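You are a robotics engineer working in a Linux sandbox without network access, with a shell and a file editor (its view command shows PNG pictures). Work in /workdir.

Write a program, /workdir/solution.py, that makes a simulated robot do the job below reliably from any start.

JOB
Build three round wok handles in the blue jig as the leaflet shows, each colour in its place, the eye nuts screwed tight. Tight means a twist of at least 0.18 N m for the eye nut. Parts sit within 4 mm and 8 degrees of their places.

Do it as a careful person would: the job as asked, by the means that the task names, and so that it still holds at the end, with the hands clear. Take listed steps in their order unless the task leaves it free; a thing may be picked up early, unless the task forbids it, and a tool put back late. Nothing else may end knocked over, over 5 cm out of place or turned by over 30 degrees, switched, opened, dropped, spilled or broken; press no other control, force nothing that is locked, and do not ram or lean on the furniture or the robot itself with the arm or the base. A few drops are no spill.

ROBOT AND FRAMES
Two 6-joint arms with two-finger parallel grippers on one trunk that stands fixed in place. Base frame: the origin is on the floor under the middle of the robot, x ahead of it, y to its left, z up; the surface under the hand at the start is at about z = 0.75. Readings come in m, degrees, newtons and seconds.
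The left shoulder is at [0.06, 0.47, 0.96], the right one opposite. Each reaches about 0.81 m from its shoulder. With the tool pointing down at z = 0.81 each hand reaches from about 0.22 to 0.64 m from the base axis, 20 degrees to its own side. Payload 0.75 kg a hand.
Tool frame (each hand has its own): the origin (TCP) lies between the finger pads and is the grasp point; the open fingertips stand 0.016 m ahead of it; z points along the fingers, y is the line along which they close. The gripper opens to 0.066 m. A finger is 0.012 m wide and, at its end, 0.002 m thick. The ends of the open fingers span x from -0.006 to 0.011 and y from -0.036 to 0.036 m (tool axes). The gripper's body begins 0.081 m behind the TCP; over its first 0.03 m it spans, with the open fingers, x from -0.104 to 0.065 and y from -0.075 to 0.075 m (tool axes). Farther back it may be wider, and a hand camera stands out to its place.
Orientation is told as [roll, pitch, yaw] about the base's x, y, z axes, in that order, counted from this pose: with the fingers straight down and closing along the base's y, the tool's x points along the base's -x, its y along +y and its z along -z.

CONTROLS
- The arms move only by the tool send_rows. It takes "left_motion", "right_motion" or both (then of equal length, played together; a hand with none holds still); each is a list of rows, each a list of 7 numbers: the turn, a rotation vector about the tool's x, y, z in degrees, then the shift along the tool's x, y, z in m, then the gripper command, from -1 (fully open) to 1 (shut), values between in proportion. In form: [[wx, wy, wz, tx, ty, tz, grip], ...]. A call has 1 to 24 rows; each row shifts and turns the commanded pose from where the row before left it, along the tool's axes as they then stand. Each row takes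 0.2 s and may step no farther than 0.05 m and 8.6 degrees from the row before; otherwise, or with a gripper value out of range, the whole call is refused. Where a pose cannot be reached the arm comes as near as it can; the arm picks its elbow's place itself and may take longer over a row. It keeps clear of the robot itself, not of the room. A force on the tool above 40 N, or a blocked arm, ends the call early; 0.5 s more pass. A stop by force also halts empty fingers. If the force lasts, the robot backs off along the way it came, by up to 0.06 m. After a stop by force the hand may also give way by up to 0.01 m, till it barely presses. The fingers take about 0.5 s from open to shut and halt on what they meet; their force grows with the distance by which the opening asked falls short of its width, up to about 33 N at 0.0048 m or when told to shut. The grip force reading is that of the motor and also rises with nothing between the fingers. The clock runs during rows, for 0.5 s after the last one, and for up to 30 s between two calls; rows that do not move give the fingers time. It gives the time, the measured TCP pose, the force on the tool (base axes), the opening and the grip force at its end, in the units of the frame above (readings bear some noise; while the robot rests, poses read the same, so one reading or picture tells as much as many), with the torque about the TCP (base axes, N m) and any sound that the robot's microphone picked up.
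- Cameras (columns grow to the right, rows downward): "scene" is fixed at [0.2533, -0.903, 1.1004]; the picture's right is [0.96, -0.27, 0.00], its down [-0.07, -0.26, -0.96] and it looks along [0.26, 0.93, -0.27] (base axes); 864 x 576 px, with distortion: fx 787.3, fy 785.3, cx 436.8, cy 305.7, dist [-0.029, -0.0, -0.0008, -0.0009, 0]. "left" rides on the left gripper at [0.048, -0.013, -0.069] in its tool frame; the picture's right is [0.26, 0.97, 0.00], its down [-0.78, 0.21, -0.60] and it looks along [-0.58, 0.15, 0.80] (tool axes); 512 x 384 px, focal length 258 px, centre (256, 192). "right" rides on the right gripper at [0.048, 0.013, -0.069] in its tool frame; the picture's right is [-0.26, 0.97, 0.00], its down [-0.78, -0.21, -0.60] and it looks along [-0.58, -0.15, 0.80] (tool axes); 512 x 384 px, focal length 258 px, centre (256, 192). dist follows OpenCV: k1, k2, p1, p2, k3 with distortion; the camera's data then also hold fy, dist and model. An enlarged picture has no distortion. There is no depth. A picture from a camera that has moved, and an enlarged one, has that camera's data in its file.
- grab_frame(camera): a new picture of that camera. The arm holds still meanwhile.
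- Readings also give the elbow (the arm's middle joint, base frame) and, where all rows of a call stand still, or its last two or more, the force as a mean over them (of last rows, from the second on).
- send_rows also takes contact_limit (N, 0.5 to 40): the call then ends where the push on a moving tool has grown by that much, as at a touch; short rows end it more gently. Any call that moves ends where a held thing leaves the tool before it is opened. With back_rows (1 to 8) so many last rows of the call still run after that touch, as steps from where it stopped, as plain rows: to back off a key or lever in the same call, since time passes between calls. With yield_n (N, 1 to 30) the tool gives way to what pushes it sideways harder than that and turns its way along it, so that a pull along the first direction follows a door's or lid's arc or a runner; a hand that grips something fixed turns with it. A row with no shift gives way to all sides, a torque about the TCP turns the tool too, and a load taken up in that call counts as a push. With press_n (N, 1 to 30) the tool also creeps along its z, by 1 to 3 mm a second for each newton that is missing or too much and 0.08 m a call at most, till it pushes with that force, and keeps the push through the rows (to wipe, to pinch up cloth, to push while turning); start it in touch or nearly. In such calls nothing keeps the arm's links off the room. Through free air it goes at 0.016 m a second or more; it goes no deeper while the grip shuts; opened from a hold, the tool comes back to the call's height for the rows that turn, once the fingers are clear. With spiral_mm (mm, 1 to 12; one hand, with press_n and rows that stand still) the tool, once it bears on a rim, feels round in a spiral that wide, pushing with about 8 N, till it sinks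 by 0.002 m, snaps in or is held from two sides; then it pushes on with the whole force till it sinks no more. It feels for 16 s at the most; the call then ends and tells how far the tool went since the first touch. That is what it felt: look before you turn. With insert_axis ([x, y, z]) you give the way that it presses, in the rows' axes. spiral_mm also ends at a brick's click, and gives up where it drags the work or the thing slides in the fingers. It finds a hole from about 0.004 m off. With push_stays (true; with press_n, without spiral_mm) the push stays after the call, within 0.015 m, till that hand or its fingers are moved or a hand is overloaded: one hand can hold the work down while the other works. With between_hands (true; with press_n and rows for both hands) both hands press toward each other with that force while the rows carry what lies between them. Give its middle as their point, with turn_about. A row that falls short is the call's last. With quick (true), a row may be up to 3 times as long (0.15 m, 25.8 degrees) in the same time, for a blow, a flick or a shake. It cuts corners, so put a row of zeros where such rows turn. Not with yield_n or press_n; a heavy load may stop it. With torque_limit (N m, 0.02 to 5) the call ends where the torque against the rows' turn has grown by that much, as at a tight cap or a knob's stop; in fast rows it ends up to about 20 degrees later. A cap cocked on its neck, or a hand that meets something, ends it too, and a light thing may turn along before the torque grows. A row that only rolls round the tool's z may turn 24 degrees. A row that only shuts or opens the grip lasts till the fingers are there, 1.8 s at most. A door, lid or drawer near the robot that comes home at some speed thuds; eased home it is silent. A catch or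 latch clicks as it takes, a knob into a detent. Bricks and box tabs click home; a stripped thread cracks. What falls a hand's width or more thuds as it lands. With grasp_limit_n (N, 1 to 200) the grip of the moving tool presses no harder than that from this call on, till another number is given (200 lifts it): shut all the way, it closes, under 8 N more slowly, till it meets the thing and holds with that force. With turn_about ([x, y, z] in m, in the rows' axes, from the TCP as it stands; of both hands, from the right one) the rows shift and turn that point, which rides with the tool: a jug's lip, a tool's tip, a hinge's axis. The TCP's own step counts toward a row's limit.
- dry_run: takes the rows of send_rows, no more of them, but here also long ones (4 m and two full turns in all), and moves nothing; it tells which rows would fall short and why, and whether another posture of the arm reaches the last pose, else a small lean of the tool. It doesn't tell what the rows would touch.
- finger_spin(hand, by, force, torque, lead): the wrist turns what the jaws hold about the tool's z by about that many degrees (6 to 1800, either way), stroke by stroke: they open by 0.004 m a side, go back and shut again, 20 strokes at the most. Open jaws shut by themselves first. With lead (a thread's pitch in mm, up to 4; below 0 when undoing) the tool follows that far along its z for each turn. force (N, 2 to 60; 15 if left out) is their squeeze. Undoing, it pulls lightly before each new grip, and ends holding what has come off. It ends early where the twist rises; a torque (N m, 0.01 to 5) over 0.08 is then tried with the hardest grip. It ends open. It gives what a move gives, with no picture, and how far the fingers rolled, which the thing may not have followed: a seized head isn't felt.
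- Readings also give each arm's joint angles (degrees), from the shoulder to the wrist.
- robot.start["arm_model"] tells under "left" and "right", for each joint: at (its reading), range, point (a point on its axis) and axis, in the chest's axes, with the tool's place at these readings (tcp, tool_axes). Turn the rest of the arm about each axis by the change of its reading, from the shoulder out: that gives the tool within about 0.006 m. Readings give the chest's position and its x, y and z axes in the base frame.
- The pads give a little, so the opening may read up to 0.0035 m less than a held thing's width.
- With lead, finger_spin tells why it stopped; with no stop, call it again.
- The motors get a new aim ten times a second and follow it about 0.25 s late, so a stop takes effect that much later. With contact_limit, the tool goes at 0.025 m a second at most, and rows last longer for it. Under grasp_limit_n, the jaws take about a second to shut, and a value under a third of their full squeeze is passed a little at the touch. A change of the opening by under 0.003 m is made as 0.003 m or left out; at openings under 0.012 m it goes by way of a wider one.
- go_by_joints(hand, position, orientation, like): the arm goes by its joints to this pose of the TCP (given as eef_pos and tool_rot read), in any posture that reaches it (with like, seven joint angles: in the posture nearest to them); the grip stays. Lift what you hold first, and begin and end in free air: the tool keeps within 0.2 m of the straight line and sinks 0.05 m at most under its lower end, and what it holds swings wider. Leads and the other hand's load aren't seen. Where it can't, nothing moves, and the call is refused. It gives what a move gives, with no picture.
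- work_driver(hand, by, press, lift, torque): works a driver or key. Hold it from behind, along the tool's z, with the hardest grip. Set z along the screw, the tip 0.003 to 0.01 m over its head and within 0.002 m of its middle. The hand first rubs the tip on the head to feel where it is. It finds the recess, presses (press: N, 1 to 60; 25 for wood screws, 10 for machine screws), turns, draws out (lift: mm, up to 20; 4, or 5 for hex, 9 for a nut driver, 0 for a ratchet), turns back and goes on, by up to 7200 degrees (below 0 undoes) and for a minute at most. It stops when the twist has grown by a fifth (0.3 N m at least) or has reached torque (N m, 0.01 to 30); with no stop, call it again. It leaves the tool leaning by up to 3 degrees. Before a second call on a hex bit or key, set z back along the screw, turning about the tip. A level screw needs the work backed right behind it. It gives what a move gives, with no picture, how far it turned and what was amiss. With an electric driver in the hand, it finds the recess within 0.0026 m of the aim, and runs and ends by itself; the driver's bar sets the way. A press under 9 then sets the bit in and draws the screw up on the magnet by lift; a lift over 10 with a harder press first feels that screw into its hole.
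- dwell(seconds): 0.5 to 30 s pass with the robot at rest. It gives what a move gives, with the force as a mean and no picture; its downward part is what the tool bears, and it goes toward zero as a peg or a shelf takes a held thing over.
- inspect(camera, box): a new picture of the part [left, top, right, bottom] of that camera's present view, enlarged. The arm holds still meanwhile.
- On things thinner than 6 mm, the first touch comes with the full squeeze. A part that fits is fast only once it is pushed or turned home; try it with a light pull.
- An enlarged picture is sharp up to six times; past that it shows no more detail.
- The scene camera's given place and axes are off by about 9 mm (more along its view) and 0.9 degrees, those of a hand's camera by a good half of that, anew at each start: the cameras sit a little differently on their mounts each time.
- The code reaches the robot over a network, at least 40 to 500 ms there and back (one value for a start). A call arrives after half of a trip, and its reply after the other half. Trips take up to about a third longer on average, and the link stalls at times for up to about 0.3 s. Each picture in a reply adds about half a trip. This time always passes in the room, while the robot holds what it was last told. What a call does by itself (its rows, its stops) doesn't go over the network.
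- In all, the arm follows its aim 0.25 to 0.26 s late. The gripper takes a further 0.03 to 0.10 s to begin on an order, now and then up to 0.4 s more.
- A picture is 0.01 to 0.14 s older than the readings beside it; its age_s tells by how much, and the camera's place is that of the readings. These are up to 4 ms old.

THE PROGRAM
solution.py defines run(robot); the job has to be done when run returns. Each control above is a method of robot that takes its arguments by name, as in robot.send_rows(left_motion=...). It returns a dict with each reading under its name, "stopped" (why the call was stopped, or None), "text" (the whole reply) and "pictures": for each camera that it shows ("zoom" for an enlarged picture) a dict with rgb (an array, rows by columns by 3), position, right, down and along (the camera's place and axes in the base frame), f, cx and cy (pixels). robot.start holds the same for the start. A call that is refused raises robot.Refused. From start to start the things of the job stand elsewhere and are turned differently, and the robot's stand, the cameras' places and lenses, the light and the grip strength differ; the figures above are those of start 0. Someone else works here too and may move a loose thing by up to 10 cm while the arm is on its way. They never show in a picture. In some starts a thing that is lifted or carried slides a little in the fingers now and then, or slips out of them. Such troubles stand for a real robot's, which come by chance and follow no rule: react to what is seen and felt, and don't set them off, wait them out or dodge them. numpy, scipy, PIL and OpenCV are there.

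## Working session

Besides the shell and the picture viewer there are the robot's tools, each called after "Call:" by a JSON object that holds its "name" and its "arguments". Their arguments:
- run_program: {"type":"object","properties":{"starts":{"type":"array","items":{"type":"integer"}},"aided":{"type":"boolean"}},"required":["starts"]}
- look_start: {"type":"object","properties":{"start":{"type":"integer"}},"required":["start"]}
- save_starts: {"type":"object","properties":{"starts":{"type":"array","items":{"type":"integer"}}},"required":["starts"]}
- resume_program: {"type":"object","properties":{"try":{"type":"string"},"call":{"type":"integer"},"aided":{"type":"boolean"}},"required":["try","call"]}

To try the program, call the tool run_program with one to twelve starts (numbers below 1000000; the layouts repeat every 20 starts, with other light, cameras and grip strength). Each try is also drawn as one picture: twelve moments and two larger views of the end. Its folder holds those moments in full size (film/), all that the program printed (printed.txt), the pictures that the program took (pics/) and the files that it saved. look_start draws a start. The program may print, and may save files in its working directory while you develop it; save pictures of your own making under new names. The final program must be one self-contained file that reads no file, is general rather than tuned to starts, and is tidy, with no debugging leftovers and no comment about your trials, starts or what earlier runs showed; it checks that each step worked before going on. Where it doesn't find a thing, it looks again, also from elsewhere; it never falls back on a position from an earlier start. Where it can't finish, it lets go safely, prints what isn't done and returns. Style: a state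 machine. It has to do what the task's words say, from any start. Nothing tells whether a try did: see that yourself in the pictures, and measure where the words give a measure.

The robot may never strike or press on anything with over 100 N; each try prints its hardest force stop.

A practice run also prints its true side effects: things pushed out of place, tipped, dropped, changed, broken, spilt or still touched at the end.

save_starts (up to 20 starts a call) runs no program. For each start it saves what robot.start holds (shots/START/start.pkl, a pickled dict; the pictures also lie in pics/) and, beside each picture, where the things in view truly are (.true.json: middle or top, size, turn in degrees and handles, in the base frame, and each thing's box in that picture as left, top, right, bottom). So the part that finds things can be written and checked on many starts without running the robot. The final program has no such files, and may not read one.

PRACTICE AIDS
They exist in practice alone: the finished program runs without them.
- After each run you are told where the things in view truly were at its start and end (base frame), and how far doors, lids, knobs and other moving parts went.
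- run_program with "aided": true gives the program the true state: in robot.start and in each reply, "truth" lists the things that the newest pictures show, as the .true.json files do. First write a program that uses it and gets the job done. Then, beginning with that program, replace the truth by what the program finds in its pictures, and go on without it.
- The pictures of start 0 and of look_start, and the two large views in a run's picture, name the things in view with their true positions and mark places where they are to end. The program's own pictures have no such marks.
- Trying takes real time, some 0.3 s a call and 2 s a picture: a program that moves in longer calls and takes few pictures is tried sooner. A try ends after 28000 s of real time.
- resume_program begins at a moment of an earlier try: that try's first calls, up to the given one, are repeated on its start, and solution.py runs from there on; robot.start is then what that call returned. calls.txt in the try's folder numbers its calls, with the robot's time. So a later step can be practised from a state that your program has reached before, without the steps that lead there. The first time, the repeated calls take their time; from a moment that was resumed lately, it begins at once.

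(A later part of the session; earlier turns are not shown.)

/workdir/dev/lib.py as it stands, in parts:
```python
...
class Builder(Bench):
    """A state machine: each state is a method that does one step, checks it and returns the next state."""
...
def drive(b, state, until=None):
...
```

```bash
cd /workdir && cat build.sh src/dbg.py src/xl.py src/x9.py src/x13.py src/x14.py src/x15.py dev/off.py dev/t51.py dev/t53.py
```

```text
#!/bin/bash
# usage: build.sh experiment.py
cd /workdir; cat src/[a-j]_*.py src/dbg.py ${1:+src/xl.py src/$1} > solution.py; cat src/[a-j]_*.py src/dbg.py src/xl.py > dev/lib.py; python3 -c "import solution"


# ======== development only
import pickle, time, sys, os
np.set_printoptions(precision=2, suppress=True, linewidth=200)
LOG = []
_OUT = None
NCALL = [0]
def say(*a):
    global _OUT
    if _OUT is None: _OUT = open('out.txt', 'w')
    _OUT.write('[%d] ' % NCALL[0] + ' '.join(str(x) for x in a) + '\n'); _OUT.flush()
def jpg(rgb): return cv2.imencode('.jpg', np.asarray(rgb), [1, 97, cv2.IMWRITE_JPEG_SAMPLING_FACTOR, cv2.IMWRITE_JPEG_SAMPLING_FACTOR_444])[1]
class Spy:
    def __init__(s, robot): s._r = robot; s.start = robot.start; s.Refused = robot.Refused; s.truth = {}; s.npic = 0; s.dumped = 0
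    def __getattr__(s, name):
        f = getattr(s._r, name)
        def call(**kw):
            r = f(**kw); NCALL[0] += 1
            if r.get('stopped'): say('STOP', name, r['stopped'])
            if r.get('truth'): s.last_truth = r['truth']
            if 'heard' in r['text']: say('HEARD', r['text'].split('heard')[1][:60])
            LOG.append(dict(kind='call', n=NCALL[0], name=name, kw=kw, r={k: v for k, v in r.items() if k != 'pictures'}))
            return r
        return call
_vinit = View.__init__
def _v(self, picture, arm, joints, width):
    _vinit(self, picture, arm, joints, width); self.n = NCALL[0]
    if RECORD: LOG.append(dict(kind='pic', n=NCALL[0], side=arm.side, joints=joints.copy(), width=width, pic={**picture, 'rgb': jpg(picture['rgb'])}, offsets=arm.offsets.copy(), mount=arm.mount.copy()))
RECORD = True
View.__init__ = _v
def dump(robot=None):
    pickle.dump(dict(log=LOG, start={k: v for k, v in robot.start.items()} if robot else None), open('log.pkl', 'wb'))
def draw(view, sights, scale=1, gamma=.7):
    im = cv2.resize((255 * (view.rgb[..., ::-1] / 255.) ** gamma).astype(np.uint8), None, fx=scale, fy=scale, interpolation=cv2.INTER_CUBIC)
    for c in cv2.findContours(view.free, cv2.RETR_LIST, cv2.CHAIN_APPROX_SIMPLE)[0]: cv2.polylines(im, [(c * scale).astype(np.int32)], True, (255, 0, 255), 1)
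    for s in sights:
        if s.view is view:
            for u in contour(s, 5)[1]: cv2.circle(im, tuple(((u + .5) * scale * 16 - 8).round().astype(int).tolist()), 10, (0, 255, 0), -1, cv2.LINE_AA, 4)
    cv2.putText(im, str(getattr(view, 'n', '')), (4, 16), 0, .5, (0, 0, 255), 1)
    return im
def note(view, items, name='v'):
    if RECORD: cv2.imwrite('%04d_%s.jpg' % (view.n, name), draw(view, [Sight(view, s, inverse(view.camera) @ T) for s, T in items]))
import json, glob, traceback
def truth(st):
    T = {}
    for f in glob.glob(f'/workdir/shots/{st%20}/pics/*.true.json'):
        for t in json.load(open(f))['things']: T[t['name'], tuple(t['centre'])] = t
    return list(T.values())
def tr(robot, name, near):
    ts = [t for t in getattr(robot, 'last_truth', []) if name in t['name']]
    ts = sorted(ts, key=lambda t: level_distance(t['centre'], near))
    return [(t['centre'], t['yaw'], t['tilt'], t['foot_top_z']) for t in ts[:1]]
def plain(o):
    if isinstance(o, Spy): return ('@robot',)
    if isinstance(o, View): return None
    if isinstance(o, Kind): return ('@kind', o.name)
    if isinstance(o, Move): return ('@move', [plain(x) for x in o])
    if isinstance(o, Grip): return ('@grip', list(o))
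    if isinstance(o, Post): return ('@post', [plain(x) for x in o])
    if isinstance(o, (Arm, Part)): return ('@ref', id(o))
    if isinstance(o, list): return [plain(x) for x in o]
    if isinstance(o, dict): return {k: plain(v) for k, v in o.items() if k not in ('pictures', 'truth')}
    return o
STATES = {}
def snapshot(b, name):
    objs = b.arms + b.parts
    import copy
    STATES[NCALL[0]] = copy.deepcopy(dict(state=name, b=plain(b.__dict__), objs={id(o): (type(o).__name__, plain(o.__dict__)) for o in objs}))
    pickle.dump(STATES, open('states.pkl', 'wb'))
def restore(robot, run, call):
    S = pickle.load(open(glob.glob(f'/workdir/runs/{run}*')[0] + '/states.pkl', 'rb'))[call]; NCALL[0] = call
    objs = {i: object.__new__(globals()[t]) for i, (t, d) in S['objs'].items()}
    def live(o):
        if isinstance(o, tuple) and o and isinstance(o[0], str) and o[0][0] == '@':
            return robot if o[0] == '@robot' else next(k for k in LEAFLET if k.name == o[1]) if o[0] == '@kind' else (Move(*map(live, o[1])) if len(o[1]) == 6 else NO_MOVE) if o[0] == '@move' else Post(*map(live, o[1])) if o[0] == '@post' else Grip(*o[1]) if o[0] == '@grip' else objs[o[1]]
        if isinstance(o, list): return [live(x) for x in o]
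        if isinstance(o, dict): return {k: live(v) for k, v in o.items()}
        return o
    for i, (t, d) in S['objs'].items(): objs[i].__dict__.update(live(d))
    b = object.__new__(Builder); b.__dict__.update(begun=True, searches=0, twisted=False, turned=0, resisted=False); b.__dict__.update(live(S['b']))
    return b, getattr(b, S['state'], None)
def drive(b, state, until=None):
    while state is not None:
        snapshot(b, state.__name__); m = b.move
        if state.__name__ == until: break
        if state.__name__ not in ('screw', 'line_up', 'grasp', 'align', 'insert', 'verify', 'plan', 'carry'):
            tool = m.part.pose @ m.grip.pose if state.__name__ == 'approach' else None
            say(state.__name__, *((m.arm.side, m.part, 'to', m.place, 'lean %.0f az %.0f cost %.1f' % (np.arccos(-tool[2, 2]) / DEG, jaw_heading(tool) / DEG, m.cost), m.part.foot, 't', max(a.reply['clock'] for a in b.arms)) if state.__name__ == 'approach' else ()))
        state = b.step(state)
        if b.robot.dumped < NCALL[0] - 150: dump(b.robot); b.robot.dumped = NCALL[0]
def run(robot):
    robot = Spy(robot)
    try: run2(robot)
    except Exception: say(traceback.format_exc())
    finally: dump(robot)
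def from_truth2(robot, st):
    b = Builder(robot); b.jig, poses, b.fixtures, b.order, cal = pickle.load(open(f'/workdir/dev/stock{st}.pkl', 'rb')); b.begun = True
    for p, T in zip(b.parts, poses): p.pose = T
    for a, (o, m) in zip(b.arms, cal): a.offsets, a.mount = o, m
    return b
def run2(robot):
    b = Builder(robot); drive(b, b.study_fingers); say('end', b.arms[0].reply['clock'], time.process_time())
def run2(robot):
    """Recovery practice: the jaws are opened on purpose during some carries."""
    b = Builder(robot); rng = np.random.default_rng(int(np.asarray(robot.start['pictures']['left']['rgb']).sum())); st = dict(n=None, drops=0)
    send, grasp = Arm.send, Builder.grasp
    def send2(arm, rows, **o):
        if st['n'] is not None and b.in_hand is not None and arm is b.move.arm and arm.grip == 1:
            if st['n'] < len(rows):
                n = st['n']; wide = float(np.clip(1 - 2 * (arm.width + 7 * MM) / .066, -1, 1)); z = [0] * 6
                rows = rows[:n] + [rows[n][:6] + [wide], z + [wide], z + [1.], z + [1.], z + [1.]]
                say('DROP', b.move.part, 'row', st['n'], 'of', len(rows), arm.pose[:3, 3]); st['n'] = None; st['drops'] += 1
                send(arm, rows); return 'dropped'
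            else: st['n'] -= len(rows)
        return send(arm, rows, **o)
    def grasp2(self):
        self.troubles = min(self.troubles, 9); st['n'] = None
        p = {RODS.name: .12, GUARDS.name: .3, LONGS.name: .4, BANDS.name: .25, ENDS.name: .3, NUTS.name: .4}[self.move.part.kind.name]
        if not is_fallen(self.move.part.pose) and rng.random() < p: st['n'] = int(rng.integers(4, 26))
        return grasp(self)
    grasp2.__name__ = 'grasp'; Arm.send, Builder.grasp = send2, grasp2; Builder.MOST_TROUBLES = 13; Builder.MOST_SEARCHES = 2
    drive(b, b.study_fingers); say('end', b.arms[0].reply['clock'], time.process_time())
def run2(robot):
    b, state = restore(robot, '031_start86', 267)
    for k in range(60):
        say(state.__name__); state = b.step(state)
        if state.__name__ == 'approach': m = b.move; tool = m.part.pose @ m.grip.pose; t2 = m.target @ m.grip.pose; say(m.arm.side, m.part, m.place, m.cost, 'pick', tool[:3, 2], 'put', t2[:3, 2], m.target[:3, 3], m.target[:3, 2])
        if all(b.seated(GUARDS, p) for p in range(3)) and state.__name__ == 'plan' or state.__name__ == 'report': break
def run2(robot):
    b = Builder(robot); drive(b, b.study_fingers, 'approach')
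import os; os.environ['OMP_NUM_THREADS']=os.environ['OPENBLAS_NUM_THREADS']='1'
import sys; sys.path.insert(0,'/workdir/dev'); sys.path.insert(0,'/workdir')
import lib; from lib import *; import json, glob; from mont import mont
lib.RECORD=False
class Fake:
    def __init__(s,start): s.start=start
def load(run):
    run=glob.glob(f'/workdir/runs/{run}*')[0]; D=pickle.load(open(run+'/log.pkl','rb')); r=Fake(D['start']); arms=[Arm(r,s) for s in ('left','right')]
    return D['log'],arms,run
def mk(l,arms,adopt=False,mask=True):
    a=arms[l['side']=='right']
    if adopt: a.offsets,a.mount=l['offsets'],l['mount']
    v=View({**l['pic'],'rgb':cv2.imdecode(l['pic']['rgb'],1)},a,l['joints'],l['width']); v.n=l['n']
    if mask: v.leave_out_fingers(a.chain(v.joints+a.offsets),v.width)
    return v
def truth(st):
    T={}
    for f in glob.glob(f'/workdir/shots/{st%20}/pics/*.true.json'):
        for t in json.load(open(f))['things']: T[t['name'],tuple(t['centre'])]=t
    return list(T.values())
def survey(run):
    log,arms,d=load(run); S=pickle.load(open(d+'/states.pkl','rb')); k=[k for k in S if S[k]['state'] in ('take_stock','approach')][0]
    b,_=restore(Fake(pickle.load(open(d+'/log.pkl','rb'))['start']),run,k)
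    b.views=[mk(l,b.arms) for l in log if l['kind']=='pic' and 17<l['n']<=k]
    T={}
    for l in log:
        if l['kind']=='call':
            for t in l['r'].get('truth') or []: T[t['name'],tuple(t['centre'])]=t
    return b,list(T.values())
from t43 import *
np.set_printoptions(precision=3,suppress=True,linewidth=200)
run='033_start91'; S=pickle.load(open(glob.glob(f'/workdir/runs/{run}*')[0]+'/states.pkl','rb')); print([(k,S[k]['state']) for k in S if k>1130])
b=st(run,1166); part=[p for p in b.parts if p.pose is not None and is_fallen(p.pose)][0]; print(part,part.pose)
repose,obstacles=part.kind.repose,b.obstacles(part); waist,az=apply(part.pose,UP*repose.waist),yaw_of(part.pose)-np.pi/2; opening=repose.girth+13*MM
for arm in b.arms:
    hand=Hand(arm,opening)
    for lean,swing in list(product((-46,-30,-15,0,15,30,46),(0,180))):
        tool=pinch(waist,TABLE+.5*MM,6*MM,az+swing*DEG,lean*DEG); poses=[tool,moved(tool,UP*b.LIFT),backed_off(tool,STAND_OFF)]
        c=strain(arm,hand,poses,obstacles)
        print(arm.side,lean,swing,'%.1f'%c,'st %.3f tw %.0f gap %.1f'%(arm.stretch(tool),wrapped(jaw_heading(tool)-arm.bearing(tool[:3,3]))/DEG,1e3*min(hand.clearance(p,obstacles) for p in poses)),[bool(arm.can_take(p)) for p in poses],(arm.posture(tool)/DEG).round(), show(b.put_down(arm,part,Grip(inverse(part.pose)@tool,opening,repose.girth),b.lying_room)) if c<np.inf else '')
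from off import *
lib.say=lambda *a:None
def margins(run):
    b,T=survey(run); 
    tiles=b.tiles(b.jig[:3,3],np.inf); options=[]
    for p in b.parts: p.pose=None
    for kind in LEAFLET:
        for guess in likely_poses(b.views,kind.shape,standing_stances(kind),tiles):
            if near:=best_views(b.views,guess[:3,3],5):
                pose,support=examine(near,kind.shape,guess)
                options+=[(support-0.1*np.median([colour_mismatch(v,p,pose) for v in near])**2,p,pose) for p in b.parts if p.kind is kind]
    got={}; false={}
    for merit,part,pose in sorted(options,key=lambda o:-o[0]):
        free=all(level_distance(o.middle,middle_of(part.kind.shape,pose))>.025 for o in b.parts if o.pose is not None)
        if merit>part.kind.plain and part.pose is None and free: part.pose=pose; got.setdefault(part.kind.name,[]).append(merit)
    for merit,part,pose in sorted(options,key=lambda o:-o[0]):
        free=all(level_distance(o.middle,middle_of(part.kind.shape,pose))>.025 for o in b.parts if o.pose is not None)
        tray=pose[1,3]<b.jig[1,3]-.47
        if free: false.setdefault((part.kind.name,tray),(merit,pose[:2,3]))
    print(run,' '.join('%s %.2f/%.2f/T%.2f'%(k.name.split()[1],min(got.get(k.name,[0])),false.get((k.name,False),[0])[0],false.get((k.name,True),[0])[0]) for k in LEAFLET),[str(p) for p in b.parts if p.pose is None or p.foot[1]<b.jig[1,3]-.47],false.get((NUTS.name,True),[0,0])[1],flush=True)
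for run in sys.argv[1:]:
    try: margins(run)
    except Exception as e: print(run,repr(e)[:80])
```

```bash
cd /workdir && cat src/b_shapes.py src/c_view.py | grep -vE '^\s*(say|note)\('
```

```text
# ---------------------------------------------------------------- shapes
# A shape gives the edges that an eye at a given place sees, as points and tangents. Sizes are written in mm.

SIGHT_STEPS = np.r_[0.3, 0.6, 1, 1.5, 2:12, 12:70:2.5] * MM


def line(start, end, spacing):
    count = max(1, int(round(np.linalg.norm(end - start) / spacing)))
    shares = (np.arange(count)[:, None] + 0.5) / count
    return start + shares * (end - start), np.tile(unit(end - start), (count, 1))


def circle(radius, centre, spacing):
    a = np.linspace(0, 2 * np.pi, max(8, int(2 * np.pi * radius / spacing)), endpoint=False)
    return centre + radius * np.c_[np.cos(a), np.sin(a), 0 * a], np.c_[-np.sin(a), np.cos(a), 0 * a]


def corners(half_x, half_y, centre):
    return centre + np.array([(-1, -1, 0), (1, -1, 0), (1, 1, 0), (-1, 1, 0)]) * (half_x, half_y, 0)


def rectangle(half_x, half_y, centre, spacing):
    points = corners(half_x, half_y, centre)
    return [line(a, b, spacing) for a, b in zip(points, np.roll(points, 1, 0))]


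def box(half_x, half_y, height, spacing):
    uprights = [line(foot, foot + UP * height, spacing) for foot in corners(half_x, half_y, 0)]
    return rectangle(half_x, half_y, 0, spacing) + rectangle(half_x, half_y, UP * height, spacing) + uprights


class Shape:
    def edges(self, eye, spacing):
        raise NotImplementedError

    def contains(self, points):
        return np.zeros(points.shape[:-1], bool)

    def hides(self, points, eye):
        return self.contains(points[:, None] + SIGHT_STEPS[:, None] * unit(eye - points)[:, None]).any(1)

    def outline(self, eye, spacing):
        points, tangents = map(np.vstack, zip(*self.edges(eye, spacing)))
        seen = ~self.hides(points, eye)
        return points[seen], tangents[seen]


class Turned(Shape):
    """A round body: its profile as (radius, height) from the foot up, and the circles that show as edges.

    The bulk is a profile that holds the whole body. The body looks the same after each turn by its period."""
    period = 0

    def __init__(self, profile, circles, bulk=None):
        self.profile, self.circles, bulk = (np.array(v, float).reshape(-1, 2) * MM for v in (profile, circles, bulk or profile))
        self.radius, self.height = np.vstack([bulk, self.circles]).max(0)
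        self.middle_height = min(self.height, 0.06) / 2
        levels = np.vstack([bulk] + [line(a, b, 8 * MM)[0] for a, b in zip(bulk, bulk[1:])])
        self.skin = np.vstack([circle(radius, UP * height, 8 * MM)[0] for radius, height in levels])

    def contains(self, points):
        heights = self.profile[:, 1] + np.arange(len(self.profile)) * 1e-8
        radii = np.interp(points[..., 2], heights, self.profile[:, 0], left=0, right=0)
        return np.hypot(points[..., 0], points[..., 1]) < radii - 0.06 * MM

    def edges(self, eye, spacing):
        found = [circle(radius, UP * height, spacing) for radius, height in self.circles]
        for (r0, z0), (r1, z1) in zip(self.profile, self.profile[1:]):
            if z1 - z0 < 1.2 * MM:
                continue
            cosine = (r0 + (r1 - r0) / (z1 - z0) * (eye[2] - z0)) / max(np.hypot(*eye[:2]), 1e-9)
            for side in (-1, 1) if abs(cosine) < 1 else ():
                out = heading(np.arctan2(eye[1], eye[0]) + side * np.arccos(cosine))
                found.append(line(out * r0 + UP * z0, out * r1 + UP * z1, spacing))
        return found


class SocketRod(Turned):
    """A square foot, a collar and a long shank."""
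    period, half_foot, chamfer, foot = np.pi / 2, 7.67 * MM, 2 * MM, 22 * MM

    def __init__(self):
        super().__init__([(11, 22), (11, 35), (3, 35), (3, 158.8), (1.8, 160)], [(11, 22), (11, 35), (3, 158.8)],
                         [(11.3, 0), (11.3, 35), (3, 35), (3, 160)])

    def contains(self, points):
        half = np.array([self.half_foot, self.half_foot, self.foot / 2])
        return super().contains(points) | (abs(points - UP * half[2]) < half - 0.06 * MM).all(-1)

    def edges(self, eye, spacing):
        foot = box(self.half_foot, self.half_foot, self.foot - self.chamfer, spacing)
        return super().edges(eye, spacing) + [(points + UP * self.chamfer, tangents) for points, tangents in foot]


class EyeNut(Turned):
    """A collar with a ring on top; the ring lies in the x-z plane."""
    period, ring, tube, eye_height = np.pi, 12 * MM, 2.5 * MM, 25.5 * MM

    def __init__(self):
        collar = [(9, 0), (9, 10.7), (8.2, 13.5)]
        super().__init__(collar, collar, [(9, 0), (9, 12), (14.5, 21), (14.5, 30), (7, 40)])

    def contains(self, points):
        off_ring = np.hypot(np.hypot(points[..., 0], points[..., 2] - self.eye_height) - self.ring, points[..., 1])
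        return super().contains(points) | (off_ring < self.tube - 0.15 * MM)

    def edges(self, eye, spacing):
        points, tangents = (v[:, [0, 2, 1]] for v in circle(self.ring, 0, spacing))
        points = points + UP * self.eye_height
        across = unit(np.cross(tangents, eye - points)) * self.tube
        return super().edges(eye, spacing) + [(points + across, tangents), (points - across, tangents)]


class Mouth(Shape):
    """The rim of one of the jig's pockets."""
    half = 8.4 * MM

    def edges(self, eye, spacing):
        return rectangle(self.half, self.half, 0, spacing)


class JigBlock(Shape):
    half_x, half_y, height, floor, pitch = np.array([32, 125, 25.7, 6, 85]) * MM
    dot, dot_radius = np.array([-20, 113, 25.7]) * MM, 6 * MM

    def hull(self):
        return np.vstack([corners(self.half_x, self.half_y, UP * z) for z in (0, self.height)])

    def mouth(self, place):
        return np.array([0, (1 - place) * self.pitch, self.height])

    def skin(self):
        across, along = np.meshgrid(np.linspace(-1, 1, 7) * self.half_x, np.linspace(-1, 1, 29) * (self.half_y + 0.02))
        return np.vstack([np.c_[across.ravel(), along.ravel(), np.full(across.size, z)] for z in (self.height / 2, self.height)])

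    def contains(self, points):
        return (abs(points) < np.array([self.half_x, self.half_y, self.height]) - 0.1 * MM).all(-1)

    def edges(self, eye, spacing):
        found = box(self.half_x, self.half_y, self.height, 2 * spacing) + [circle(self.dot_radius, self.dot, spacing)]
        for place in range(3):
            found += rectangle(Mouth.half, Mouth.half, self.mouth(place), spacing)
        return found


class Fingers(Shape):
    """Both fingers, in the tool's frame."""
    SHARP = [[(8.3, 0, 15.7), (-1.5, 0, 15.7)], [(-1.5, 0, 15.7), (-15.7, 4, -25)], [(8.3, 2.2, 15.7), (15.6, 17.7, -20)]]
    BULK = [[(8.3, 0, 15.7), (-1.5, 0, 15.7), (8.3, 2.2, 15.7), (-27, 5, -55), (23, 5, -55), (23, 34, -55), (-27, 34, -55)],
            [(25, 3, -30), (25, 26, -30), (28, 3, -42), (28, 34, -42), (15, 3, -60), (15, 34, -60)]]

    def __init__(self, width):
        self.width = width

    def both(self, groups):
        return [(np.array(g) * MM + (0, self.width / 2, 0)) * (1, side, 1) for g in groups for side in (-1, 1)]

    def edges(self, eye, spacing):
        return [line(a + 0.07 * (b - a), b - 0.07 * (b - a), np.linalg.norm(b - a) / 16) for a, b in self.both(self.SHARP)]


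JIG, MOUTH, ROD, NUT = JigBlock(), Mouth(), SocketRod(), EyeNut()
TIP = Turned([(3, -45), (3, -1.2), (1.8, 0)], [(3, -12.2), (1.8, 0)])
GUARD = Turned([(20, 0), (20, 2.2), (15.7, 2.2), (15.7, 11.5)], [(4.8, 0), (20, 0), (20, 2.2), (15.7, 2.2), (15.7, 11.5), (4.8, 12)])
LONG = Turned([(13.9, 0), (15.2, 15.5), (15.7, 31), (15.2, 46.5), (13.9, 62)], [(13.9, 0), (13.9, 62), (4.8, 62)])
BAND = Turned([(15.2, 0), (15.7, 0.5), (15.7, 11.5)], [(15.7, 0.5), (15.7, 11.5), (4.8, 12)])
END = Turned([(14.75, 0), (15.7, 10), (15.45, 17), (14.6, 23), (13.1, 27), (10.3, 30)], [(14.75, 0), (10.3, 30), (4.8, 30)])
CROWN = Turned([(r, z - 39) for r, z in END.profile / MM] + [(3, -9), (3, -1.2), (1.8, 0)], [(10.3, -9), (4.8, -9), (1.8, 0)])


# ---------------------------------------------------------------- pictures

class View:
    """A picture of a hand's camera, with the arm's joint angles and opening at that moment."""

    def __init__(self, picture, arm, joints, width):
        self.arm, self.joints, self.width = arm, joints, width
        self.focal, self.centre = picture["f"], np.array([picture["cx"], picture["cy"]]) - 0.5
        self.rgb = np.asarray(picture["rgb"])
        logs = np.log(self.rgb.astype(np.float32) + 25)
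        tones = np.dstack([logs.mean(2), 1.5 * (logs[..., 0] - logs[..., 1]), 1.5 * (logs[..., 1] - logs[..., 2])])
        tones = cv2.GaussianBlur(tones, (0, 0), 0.9)
        self.slopes = [cv2.Sobel(tones, -1, 1, 0, scale=1 / 8), cv2.Sobel(tones, -1, 0, 1, scale=1 / 8)]
        self.free = np.ones(self.rgb.shape[:2], np.uint8)
        self.maps, self.camera = None, arm.camera(joints)

    def project(self, points):
        """Pixels of points that are given in the camera's frame."""
        return self.focal * points[..., :2] / np.maximum(points[..., 2:], 2 * MM) + self.centre

    def pixels(self, points):
        return self.project(apply(inverse(self.camera), points))

    def on_level(self, pixels, height):
        camera = self.camera
        rays = np.c_[(pixels - self.centre) / self.focal, np.ones(len(pixels))] @ camera[:3, :3].T
        return camera[:3, 3] + rays * (height - camera[2, 3]) / np.minimum(rays[:, 2:], -1e-3)

    def patch(self, points, margin=0):
        """Mask of the hull of points that are given in the camera's frame."""
        hull = cv2.convexHull(np.clip(self.project(points), -2e4, 2e4).round().astype(np.int32))
        mask = cv2.fillConvexPoly(np.zeros_like(self.free), hull, 1)
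        return cv2.polylines(mask, [hull], True, 1, 2 * margin + 1)

    def leave_out(self, points, margin=2):
        """Disregards the part of the picture that the hull of these points covers."""
        self.free = self.free & (1 - self.patch(apply(inverse(self.camera), points), margin + int(self.focal / 150)))

    def leave_out_fingers(self, tool, width):
        for points in Fingers(width).both(Fingers.BULK):
            self.leave_out(apply(tool, points))

    def shows(self, pixels):
        rows, columns = self.free.shape
        inside = ((pixels > 3) & (pixels < (columns - 4, rows - 4))).all(-1)
        whole = pixels[inside].round().astype(int)
        inside[inside] = self.free[whole[:, 1], whole[:, 0]] > 0
        return inside

    def slope_along(self, pixels, directions):
        """How fast brightness and colour change at these pixels along these directions."""
        u, v = pixels[..., 0].astype(np.float32), pixels[..., 1].astype(np.float32)
        return sum(cv2.remap(self.slopes[k], u, v, cv2.INTER_LINEAR) * directions[..., k, None] for k in (0, 1))

    def edge_maps(self):
        """For each of eight directions, how clearly an edge across it lies near each pixel (0 to 255)."""
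        if self.maps is None:
            self.maps = []
            for cosine, sine, _ in map(heading, np.arange(8) * np.pi / 8):
                across = np.linalg.norm(self.slopes[0] * cosine + self.slopes[1] * sine, axis=2)
                along = np.linalg.norm(self.slopes[1] * cosine - self.slopes[0] * sine, axis=2)
                clear = np.maximum(across - along, 0)
                clear = cv2.dilate(np.uint8(255 * clear / (clear + 0.02)), np.ones((3, 3)))
                self.maps.append(cv2.GaussianBlur(clear, (0, 0), 1))
            self.maps = np.array(self.maps)
        return self.maps

    def colour_at(self, points):
        pixels = self.pixels(points)
        whole = pixels[self.shows(pixels)].round().astype(int)
        return np.median(self.rgb[whole[:, 1], whole[:, 0]], axis=0) + 5.0 if len(whole) else np.full(3, np.nan)

    def blue(self):
        """Mask of what has the jig's colour, judged against the table."""
        logs = np.log(cv2.GaussianBlur(self.rgb, (0, 0), 1.2).astype(np.float32) + 8)
        coolness = logs[..., 2] - logs[..., 0]
        return (coolness > np.percentile(coolness[self.free > 0], 20) + 0.53).astype(np.uint8) * self.free


Sight = namedtuple("Sight", "view shape pose")
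Fit = namedtuple("Fit", "values support spread")


def contour(sight, apart=4):
    """The shape's visible edge points, with their pixels and their normals in the picture."""
    view, shape, pose = sight
    spacing = apart * max(np.linalg.norm(pose[:3, 3]), 0.05) / view.focal
    points, tangents = shape.outline(inverse(pose)[:3, 3], spacing)
    ahead = apply(pose, points)
    pixels = view.project(ahead)
    shown = view.shows(pixels) & (ahead[:, 2] > 0.02)
    along = unit(view.project(apply(pose, points + 0.1 * MM * tangents)) - pixels)[shown]
    return points[shown], pixels[shown], np.c_[along[:, 1], -along[:, 0]]


def direction_bins(normals):
    return (np.arctan2(normals[..., 1], normals[..., 0]) * 8 / np.pi).round().astype(int) % 8


def best_shift(sight, reach):
    """The shift across the line of sight, of up to reach m, that lays the shape best on the picture's edges."""
    view, _, pose = sight
    points, pixels, normals = contour(sight)
    if len(points) < 4:
        return np.zeros(3)
    metres = np.median(apply(pose, points)[:, 2]) / view.focal
    span = int(reach / metres) + 1
    maps = np.pad(np.where(view.free, view.edge_maps(), np.uint8(40)), ((0, 0), (span, span), (span, span)), constant_values=40)
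    votes = np.zeros((2 * span + 1, 2 * span + 1), np.float32)
    for (u, v), direction in zip(pixels.round().astype(int), direction_bins(normals)):
        votes += maps[direction, v:v + 2 * span + 1, u:u + 2 * span + 1]
    offsets = np.arange(-span, span + 1) ** 2 / span ** 2
    return np.r_[np.subtract(cv2.minMaxLoc(votes * (1 - 0.12 * (offsets + offsets[:, None])))[3], span) * metres, 0]


def nearest_edges(view, pixels, normals, reach):
    """How far along each normal the best edge lies, and how clear that edge is (0 to 1)."""
    offsets = np.arange(-np.ceil(2.5 * reach) - 1, np.ceil(2.5 * reach) + 1.1, 0.5)
    probes = pixels[:, None] + offsets[:, None] * normals[:, None]
    beside = 1.3 * np.c_[-normals[:, 1], normals[:, 0]][:, None]
    strength = np.linalg.norm(sum(view.slope_along(probes + k * beside, normals[:, None]) for k in (-1, 0, 1)), axis=2) / 3
    peak = np.zeros(strength.shape, bool)
    peak[:, 1:-1] = (strength[:, 1:-1] >= strength[:, :-2]) & (strength[:, 1:-1] > strength[:, 2:])
    merit = peak * strength ** 2.5 / (strength ** 2 + 0.02 ** 2) * np.exp(-0.5 * (offsets / reach) ** 2)
    rows, best = np.arange(len(pixels)), np.clip(merit.argmax(1), 1, len(offsets) - 2)
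    before, top, after = (strength[rows, best + k] for k in (-1, 0, 1))
    fine = np.clip(0.5 * (before - after) / np.minimum(before - 2 * top + after, -1e-9), -0.5, 0.5)
    return offsets[best] + 0.5 * fine, peak[rows, best] * top ** 2 / (top ** 2 + 0.015 ** 2)


def fit_edges(model, doubt, start=None, reaches=(6, 4, 3, 2, 1.5, 1.2, 1, 1)):
    """Finds the values for which the sights that model(values) gives lie on the pictures' edges.

    The values are expected to be zero, give or take their doubt. The result tells for each sight
    which share of its outline the picture bears out (not a number where it is out of view)."""
    doubt = np.array(doubt, float)
    scaled = np.zeros(len(doubt)) if start is None else start / doubt
    for reach in reaches:
        sights = model(scaled * doubt)
        marks = [contour(sight) for sight in sights]
        used = [k for k, mark in enumerate(marks) if len(mark[0]) > 3]
        if not used:
            return Fit(scaled * doubt, np.full(len(sights), np.nan), doubt)
        offsets, clarity = map(np.concatenate, zip(*[nearest_edges(sights[k].view, *marks[k][1:], reach) for k in used]))

        def drift(values):
            now = model(values * doubt)
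            return np.concatenate([((now[k].view.project(apply(now[k].pose, marks[k][0])) - marks[k][1]) * marks[k][2]).sum(1)
                                   for k in used])

        slopes = np.stack([drift(scaled + 1e-3 * axis) * 1e3 for axis in np.eye(len(doubt))], 1)
        step = np.zeros(len(doubt))
        for _ in range(4):
            weights = clarity / (1 + ((slopes @ step - offsets) / (0.6 * reach)) ** 2) / (2 * reach) ** 2
            normal = slopes.T @ (weights[:, None] * slopes) + np.eye(len(doubt))
            step = np.linalg.solve(normal, slopes.T @ (weights * offsets) - scaled)
        scaled = scaled + step
    borne_out = clarity * np.exp(-0.5 * ((slopes @ step - offsets) / 0.8) ** 2)
    support = np.full(len(sights), np.nan)
    support[used] = [part.mean() for part in np.split(borne_out, np.cumsum([len(marks[k][0]) for k in used])[:-1])]
    return Fit(scaled * doubt, support, np.sqrt(np.diag(np.linalg.inv(normal))) * doubt)


def sighting(view, shape, guess, reach, tilt=0.3 * DEG, spin=1e-5, depth=2 * MM):
    """The pose of a shape that one picture shows within reach of the guess, and its support."""
    to_camera = inverse(view.camera)
    pose = moved(to_camera @ guess, best_shift(Sight(view, shape, to_camera @ guess), reach))
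    fit = fit_edges(lambda values: [Sight(view, shape, moved(pose, values[:3]) @ frame(axes=turn(values[3:])))],
                    [2 * MM, 2 * MM, depth, tilt, tilt, spin], reaches=(5, 4, 3, 2, 1.5, 1.2, 1))
    pose = moved(pose, fit.values[:3]) @ frame(axes=turn(fit.values[3:]))
    return view.camera @ pose, np.nan_to_num(fit.support[0])
```

```bash
cd /workdir && cat > src/x16.py <<'EOF'
def run2(robot):
    Builder.MOST_TROUBLES = 6
    b = Builder(robot); drive(b, b.study_fingers, 'post_watcher')
EOF
./build.sh x16.py; cat src/d_arm.py | grep -vE '^\s*(say|note)\('
```

```text
# ---------------------------------------------------------------- arms

class Trouble(Exception):
    """A step did not work out."""


class Arm:
    """One arm with its hand's camera. Poses are true ones: the readings, corrected by the calibration."""
    JOINTS = [0, 1, 3, 4, 5, 6]
    LEAD = np.array([0.06, 0.95, 0.18, 0.08, 0.08, 0.08]) * DEG
    LEAST_PLAY = np.array([6, 2, 6, 6, 6, 6]) * DEG
    WEIGHTS = np.array([1, 1, 1, 0.2, 0.2, 0.2])
    OPENING, EASY_STRETCH, FULL_STRETCH, TRUNK_RADIUS, WRIST = 0.066, 0.568, 0.596, 0.19, (0, 0, -0.2)

    def __init__(self, robot, side):
        self.robot, self.side = robot, side
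        model, chest = robot.start["arm_model"][side], np.array(robot.start["chest position"])
        self.rest = np.radians(model["at"])[self.JOINTS]
        self.limits = np.radians(model["range"])[self.JOINTS]
        self.axes = unit(np.array(model["axis"])[self.JOINTS])
        self.pivots = np.array(model["point"])[self.JOINTS] + chest
        self.rest_pose = frame_from_columns(np.array(model["tcp"]) + chest, model["tool_axes"])
        self.shoulder = self.pivots[1]
        self.told_mount = inverse(self.rest_pose) @ self.told_camera(robot.start["pictures"][side])
        self.mount, self.offsets = self.told_mount, np.zeros(6)
        picture = robot.start["pictures"][side]
        self.focal, self.centre, self.size = picture["f"], (picture["cx"], picture["cy"]), np.shape(picture["rgb"])[1::-1]
        self.lead, self.grip = np.zeros(6), -1.0
        self.note(robot.start)

    @staticmethod
    def told_camera(picture):
        return frame_from_columns(picture["position"], [picture["right"], picture["down"], picture["along"]])

    def chain(self, joints, with_slopes=False):
        """The tool's pose at these joint angles and, if asked for, how it moves with each of them."""
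        pose, axes, pivots = np.eye(4), [], []
        for axis, pivot, angle in zip(self.axes, self.pivots, joints - self.rest):
            axes.append(pose[:3, :3] @ axis)
            pivots.append(apply(pose, pivot))
            swing = turn(axis * angle)
            pose = pose @ frame(pivot - swing @ pivot, swing)
        pose = pose @ self.rest_pose
        if not with_slopes:
            return pose
        return pose, np.vstack([np.cross(axes, pose[:3, 3] - np.array(pivots)).T, np.transpose(axes)])

    def solve(self, goal, joints, rounds=25, damping=1e-6):
        for _ in range(rounds):
            pose, slopes = self.chain(joints, True)
            slopes = slopes * self.WEIGHTS[:, None]
            step = np.linalg.solve(slopes.T @ slopes + damping * np.eye(6), slopes.T @ (difference(pose, goal) * self.WEIGHTS))
            joints = joints + step * min(1, 0.3 / max(abs(step).max(), 1e-9))
            if abs(step).max() < 1e-5:
                break
        return joints

    def note(self, reply):
        told = frame(reply[self.side + "_eef_pos"],
                     Rotation.from_euler("xyz", reply[self.side + "_tool_rot"], degrees=True).as_matrix() @ FINGERS_DOWN)
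        self.joints = self.solve(told, np.radians(reply[self.side + "_joint angles"])[self.JOINTS], 1, 0.015)
        self.width = reply[self.side + "_gripper_width"]
        self.reply = reply

    @property
    def pose(self):
        return self.chain(self.joints + self.offsets)

    def camera(self, joints):
        return self.chain(joints + self.offsets) @ self.mount

    def bearing(self, point):
        return np.arctan2(point[1] - self.shoulder[1], point[0] - self.shoulder[0])

    def stretch(self, pose):
        """Distance from the shoulder to the wrist when the tool has this pose."""
        return np.linalg.norm(apply(pose, self.WRIST) - self.shoulder)

    def posture(self, pose):
        """Joint angles for a pose, with the elbow up and the wrist bent down."""
        swing = wrapped(self.bearing(pose[:3, 3]) - self.bearing(self.rest_pose[:3, 3])) * self.axes[0][2]
        return self.solve(pose, np.array([self.rest[0] + swing, 0.5, 1.2, 0, 1.0, 0]), 40)

    def can_take(self, pose, bend=14 * DEG, stretch=FULL_STRETCH):
        if self.stretch(pose) > stretch or np.hypot(*apply(pose, self.WRIST)[:2]) < self.TRUNK_RADIUS:
            return False
        joints = self.posture(pose)
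        play = np.minimum(joints - self.offsets - self.limits[:, 0], self.limits[:, 1] + self.offsets - joints)
        return (abs(difference(self.chain(joints), pose)).max() < 1e-3 and joints[4] > bend and abs(joints[3]) < 80 * DEG
                and (play > self.LEAST_PLAY).all())

    def can_pass(self, poses):
        """Whether the arm can go through these closely spaced poses without straightening its wrist or winding it up."""
        joints = self.joints + self.offsets
        least_bend = min(4 * DEG, joints[4] - DEG)
        for pose in poses:
            joints = self.solve(pose, joints, 4)
            if joints[4] < least_bend or (joints < self.limits[:, 0] - 0.1).any() or (joints > self.limits[:, 1] + 0.1).any():
                return False
        return True

    def rows(self, start, end):
        count = steps_needed(start, end, 0.048, 8.3 * DEG)
        poses = [between(start, end, k / count) for k in range(count + 1)]
        steps = [inverse(a) @ b for a, b in zip(poses, poses[1:])]
        return [[*np.degrees(turn_vector(s[:3, :3])).tolist(), *s[:3, 3].tolist(), self.grip] for s in steps]

    def send(self, rows, **options):
        for first in range(0, len(rows), 24):
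            self.note(self.robot.send_rows(**{self.side + "_motion": rows[first:first + 24]}, **options))
            if self.reply["stopped"]:
                break
        return self.reply["stopped"]

    def follow(self, path, **options):
        """Plays a list of joint angles, and tells why it was stopped, if it was.

        Friction lets a joint follow only when its command leads it. So a lead is added in the
        direction of travel, and taken off at the end lest the joint creep on."""
        at, lead, commands = self.joints, self.lead, [self.joints + self.lead]
        for joints in path:
            moving = abs(joints - at) > 0.08 * self.LEAD
            at, lead = np.where(moving, joints, at), np.where(moving, np.sign(joints - at) * self.LEAD, lead)
            commands.append(at + lead)
        poses = [self.chain(joints) for joints in commands + [at + lead, at]]
        stopped = self.send([row for a, b in zip(poses, poses[1:]) for row in self.rows(a, b)], **options)
        self.lead = lead if stopped else np.zeros(6)
        return stopped

    def go(self, *goals, pace=0.04, **options):
        """Moves in straight lines through the goals, easing in and out, by at most so many m a row."""
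        path, pose, joints = [], self.pose, self.joints + self.offsets
        for goal in goals:
            count = steps_needed(pose, goal, pace / 1.5, 5 * DEG) + 2
            for share in np.arange(1, count + 1) / count:
                joints = self.solve(between(pose, goal, share ** 2 * (3 - 2 * share)), joints)
                path.append(joints - self.offsets)
            pose = goal
        return self.follow(path, **options)

    def dipped(self, depth):
        """The joint angles with the tool that much lower by a turn of the shoulder alone."""
        slopes = self.chain(self.joints + self.offsets, True)[1]
        return self.joints - np.eye(6)[1] * depth / slopes[2, 1]

    def dip(self, depth, **options):
        """Lowers the tool by the shoulder alone: the other joints stay stuck, so it does not wander."""
        count = int(abs(depth) / (1.5 * MM)) + 2
        return self.follow([self.dipped(depth * (k + 1) / count) for k in range(count)], **options)

    def sink(self, height, push=12 * MM):
        """Dips to that height and tells whether it got there before the command led by so much."""
        excess = 0
        while (wanted := self.pose[2, 3] - height) > 1.5 * MM:
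            if excess > push:
                self.lead = self.dipped(excess) - self.joints
                return False
            self.dip(wanted)
            excess += max(self.pose[2, 3] - height, 0)
        return True

    def settle(self, goal, across, along, load=np.eye(4), tries=5):
        """Corrects the place of the tool, or of its load, till it is that near the goal, level and in height."""
        for attempt in range(tries):
            miss = difference(self.pose @ load, goal)
            if np.hypot(*miss[:2]) < across and abs(miss[2]) < along and (attempt or abs(miss[3:]).max() < DEG):
                break
            self.go(goal @ inverse(load))

    def roll(self, angle, **options):
        """Turns the tool about its own axis by the last joint alone."""
        count = int(abs(angle) / (22 * DEG)) + 1
        return self.send([[0, 0, angle / DEG / count, 0, 0, 0, self.grip]] * count, **options)

    def rolled(self, pose):
        """How far the tool is turned about its own axis from that pose: from a quarter turn back to three forward."""
        return wrapped(yaw_of(inverse(pose) @ self.pose) - np.pi / 2) + np.pi / 2

    def twist(self):
        """The torque that the tool exerts about its own axis."""
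        return -self.pose[:3, 2] @ self.reply[self.side + "_moment"]

    def unwind(self):
        self.follow([self.joints * (1, 1, 1, 1, 1, 0)])

    def relax(self):
        """Takes the command back to where the arm is, so that it no longer pushes."""
        self.follow([])

    def shut(self):
        self.grip = 1.0
        self.send([[0, 0, 0, 0, 0, 0, self.grip]] * 3)

    def set_jaws(self, width, **options):
        grip, self.grip = self.grip, float(np.clip(1 - 2 * width / self.OPENING, -1, 1))
        if grip != self.grip:
            self.send([[0, 0, 0, 0, 0, 0, self.grip]] * 2, **options)

    def look(self, point=None, zoom=1):
        """A picture of this hand's camera, enlarged around a point if one is given."""
        if point is None:
            picture = self.robot.grab_frame(camera=self.side)["pictures"][self.side]
        else:
            ahead = apply(inverse(self.camera(self.joints)), point)
            half = np.divide(self.size, 2 * zoom)
            middle = np.clip(self.focal * ahead[:2] / ahead[2] + self.centre, half, self.size - half)
            picture = self.robot.inspect(camera=self.side, box=np.r_[middle - half, middle + half].round(1).tolist())["pictures"]["zoom"]
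        joints = self.solve(self.told_camera(picture) @ inverse(self.told_mount), self.joints, 2, 1e-4)
        view = View(picture, self, joints, self.width)
        view.leave_out_fingers(self.chain(joints + self.offsets), self.width)
        return view

    def viewing(self, point, axes, distance, above_centre=0.0):
        """The tool's pose, with these axes, from which the camera sees the point that far away."""
        sight = axes @ self.mount[:3, :3] @ (0, -np.sin(above_centre), np.cos(above_centre))
        return frame(point - sight * distance - axes @ self.mount[:3, 3], axes)
```

Call:
{"name": "run_program", "arguments": {"starts": [165,170], "aided": true}}

```text
start 165: the program ran to its end; ended at 306 s after 123 calls; force stops 0; side effects: rg rod0 is still touched; picture: runs/039_start165/film.png
truly, at the start (base frame, m): socket rod middle [0.623, 0.285, 0.834], turned -90.0 degrees; flame guard middle [0.406, 0.245, 0.756], turned -115.0 degrees; beech long grip middle [0.587, -0.261, 0.781], turned -121.0 degrees; red grip band middle [0.368, 0.021, 0.756], turned -95.0 degrees; green grip end middle [0.516, -0.371, 0.765], turned -55.0 degrees; socket rod middle [0.623, 0.225, 0.834], turned -90.0 degrees; flame guard middle [0.543, 0.241, 0.756], turned -117.0 degrees; green long grip middle [0.709, -0.321, 0.781], turned -64.0 degrees; white grip band middle [0.45, 0.338, 0.756], turned -72.0 degrees; black grip end middle [0.456, -0.31, 0.765], turned -67.0 degrees; socket rod middle [0.623, 0.165, 0.834], turned -90.0 degrees; flame guard middle [0.401, 0.141, 0.756], turned -89.0 degrees; black long grip middle [0.642, -0.201, 0.781], turned -124.0 degrees; yellow grip band middle [0.544, 0.159, 0.756], turned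 -125.0 degrees; beech grip end middle [0.489, -0.236, 0.765], turned -98.0 degrees; eye nut middle [0.378, -0.152, 0.77], turned -124.0 degrees
truly, at the end (base frame, m): socket rod middle [0.497, -0.032, 0.869], turned -89.0 degrees; flame guard middle [0.406, 0.245, 0.756], turned -115.0 degrees; beech long grip middle [0.587, -0.261, 0.781], turned -121.0 degrees; red grip band middle [0.368, 0.021, 0.756], turned -95.0 degrees; green grip end middle [0.516, -0.371, 0.765], turned -55.0 degrees; socket rod middle [0.623, 0.225, 0.834], turned -90.0 degrees; flame guard middle [0.543, 0.241, 0.756], turned -117.0 degrees; green long grip middle [0.709, -0.321, 0.781], turned -64.0 degrees; white grip band middle [0.45, 0.338, 0.756], turned -72.0 degrees; black grip end middle [0.456, -0.31, 0.765], turned -67.0 degrees; socket rod middle [0.623, 0.165, 0.834], turned -90.0 degrees; flame guard middle [0.401, 0.141, 0.756], turned -89.0 degrees; black long grip middle [0.642, -0.201, 0.781], turned -124.0 degrees; yellow grip band middle [0.544, 0.159, 0.756], turned -125.0 degrees; beech grip end middle [0.489, -0.236, 0.765], turned -98.0 degrees; eye nut middle [0.378, -0.152, 0.77], turned -124.0 degrees
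Not in sight: green grip end

start 170: the program ran to its end; ended at 318 s after 132 calls; force stops 0; side effects: rg rod0 is still touched; picture: runs/039_start170/film.png
truly, at the start (base frame, m): socket rod middle [0.623, 0.285, 0.834], turned -90.0 degrees; flame guard middle [0.405, 0.267, 0.756], turned -60.0 degrees; beech long grip middle [0.606, -0.339, 0.781], turned -81.0 degrees; red grip band middle [0.42, 0.15, 0.756], turned -106.0 degrees; green grip end middle [0.467, -0.367, 0.765], turned -93.0 degrees; socket rod middle [0.623, 0.225, 0.834], turned -90.0 degrees; flame guard middle [0.549, 0.238, 0.756], turned -109.0 degrees; green long grip middle [0.686, -0.278, 0.781], turned -84.0 degrees; white grip band middle [0.471, 0.274, 0.756], turned -89.0 degrees; black grip end middle [0.472, -0.212, 0.765], turned -69.0 degrees; socket rod middle [0.623, 0.165, 0.834], turned -90.0 degrees; flame guard middle [0.604, 0.075, 0.756], turned -97.0 degrees; black long grip middle [0.606, -0.209, 0.781], turned -68.0 degrees; yellow grip band middle [0.494, 0.173, 0.756], turned -109.0 degrees; beech grip end middle [0.589, -0.081, 0.765], turned -97.0 degrees; eye nut middle [0.372, -0.145, 0.77], turned -117.0 degrees
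truly, at the end (base frame, m): socket rod middle [0.497, -0.031, 0.87], turned -92.0 degrees; flame guard middle [0.405, 0.267, 0.756], turned -60.0 degrees; beech long grip middle [0.606, -0.339, 0.781], turned -81.0 degrees; red grip band middle [0.42, 0.15, 0.756], turned -106.0 degrees; green grip end middle [0.467, -0.367, 0.765], turned -93.0 degrees; socket rod middle [0.623, 0.225, 0.834], turned -90.0 degrees; flame guard middle [0.549, 0.238, 0.756], turned -109.0 degrees; green long grip middle [0.686, -0.278, 0.781], turned -84.0 degrees; white grip band middle [0.471, 0.274, 0.756], turned -89.0 degrees; black grip end middle [0.472, -0.212, 0.765], turned -69.0 degrees; socket rod middle [0.623, 0.165, 0.834], turned -90.0 degrees; flame guard middle [0.308, 0.143, 0.756], turned -156.0 degrees; black long grip middle [0.606, -0.209, 0.781], turned -68.0 degrees; yellow grip band middle [0.494, 0.173, 0.756], turned -109.0 degrees; beech grip end middle [0.315, -0.088, 0.765], turned -91.0 degrees; eye nut middle [0.372, -0.145, 0.77], turned -117.0 degrees
```

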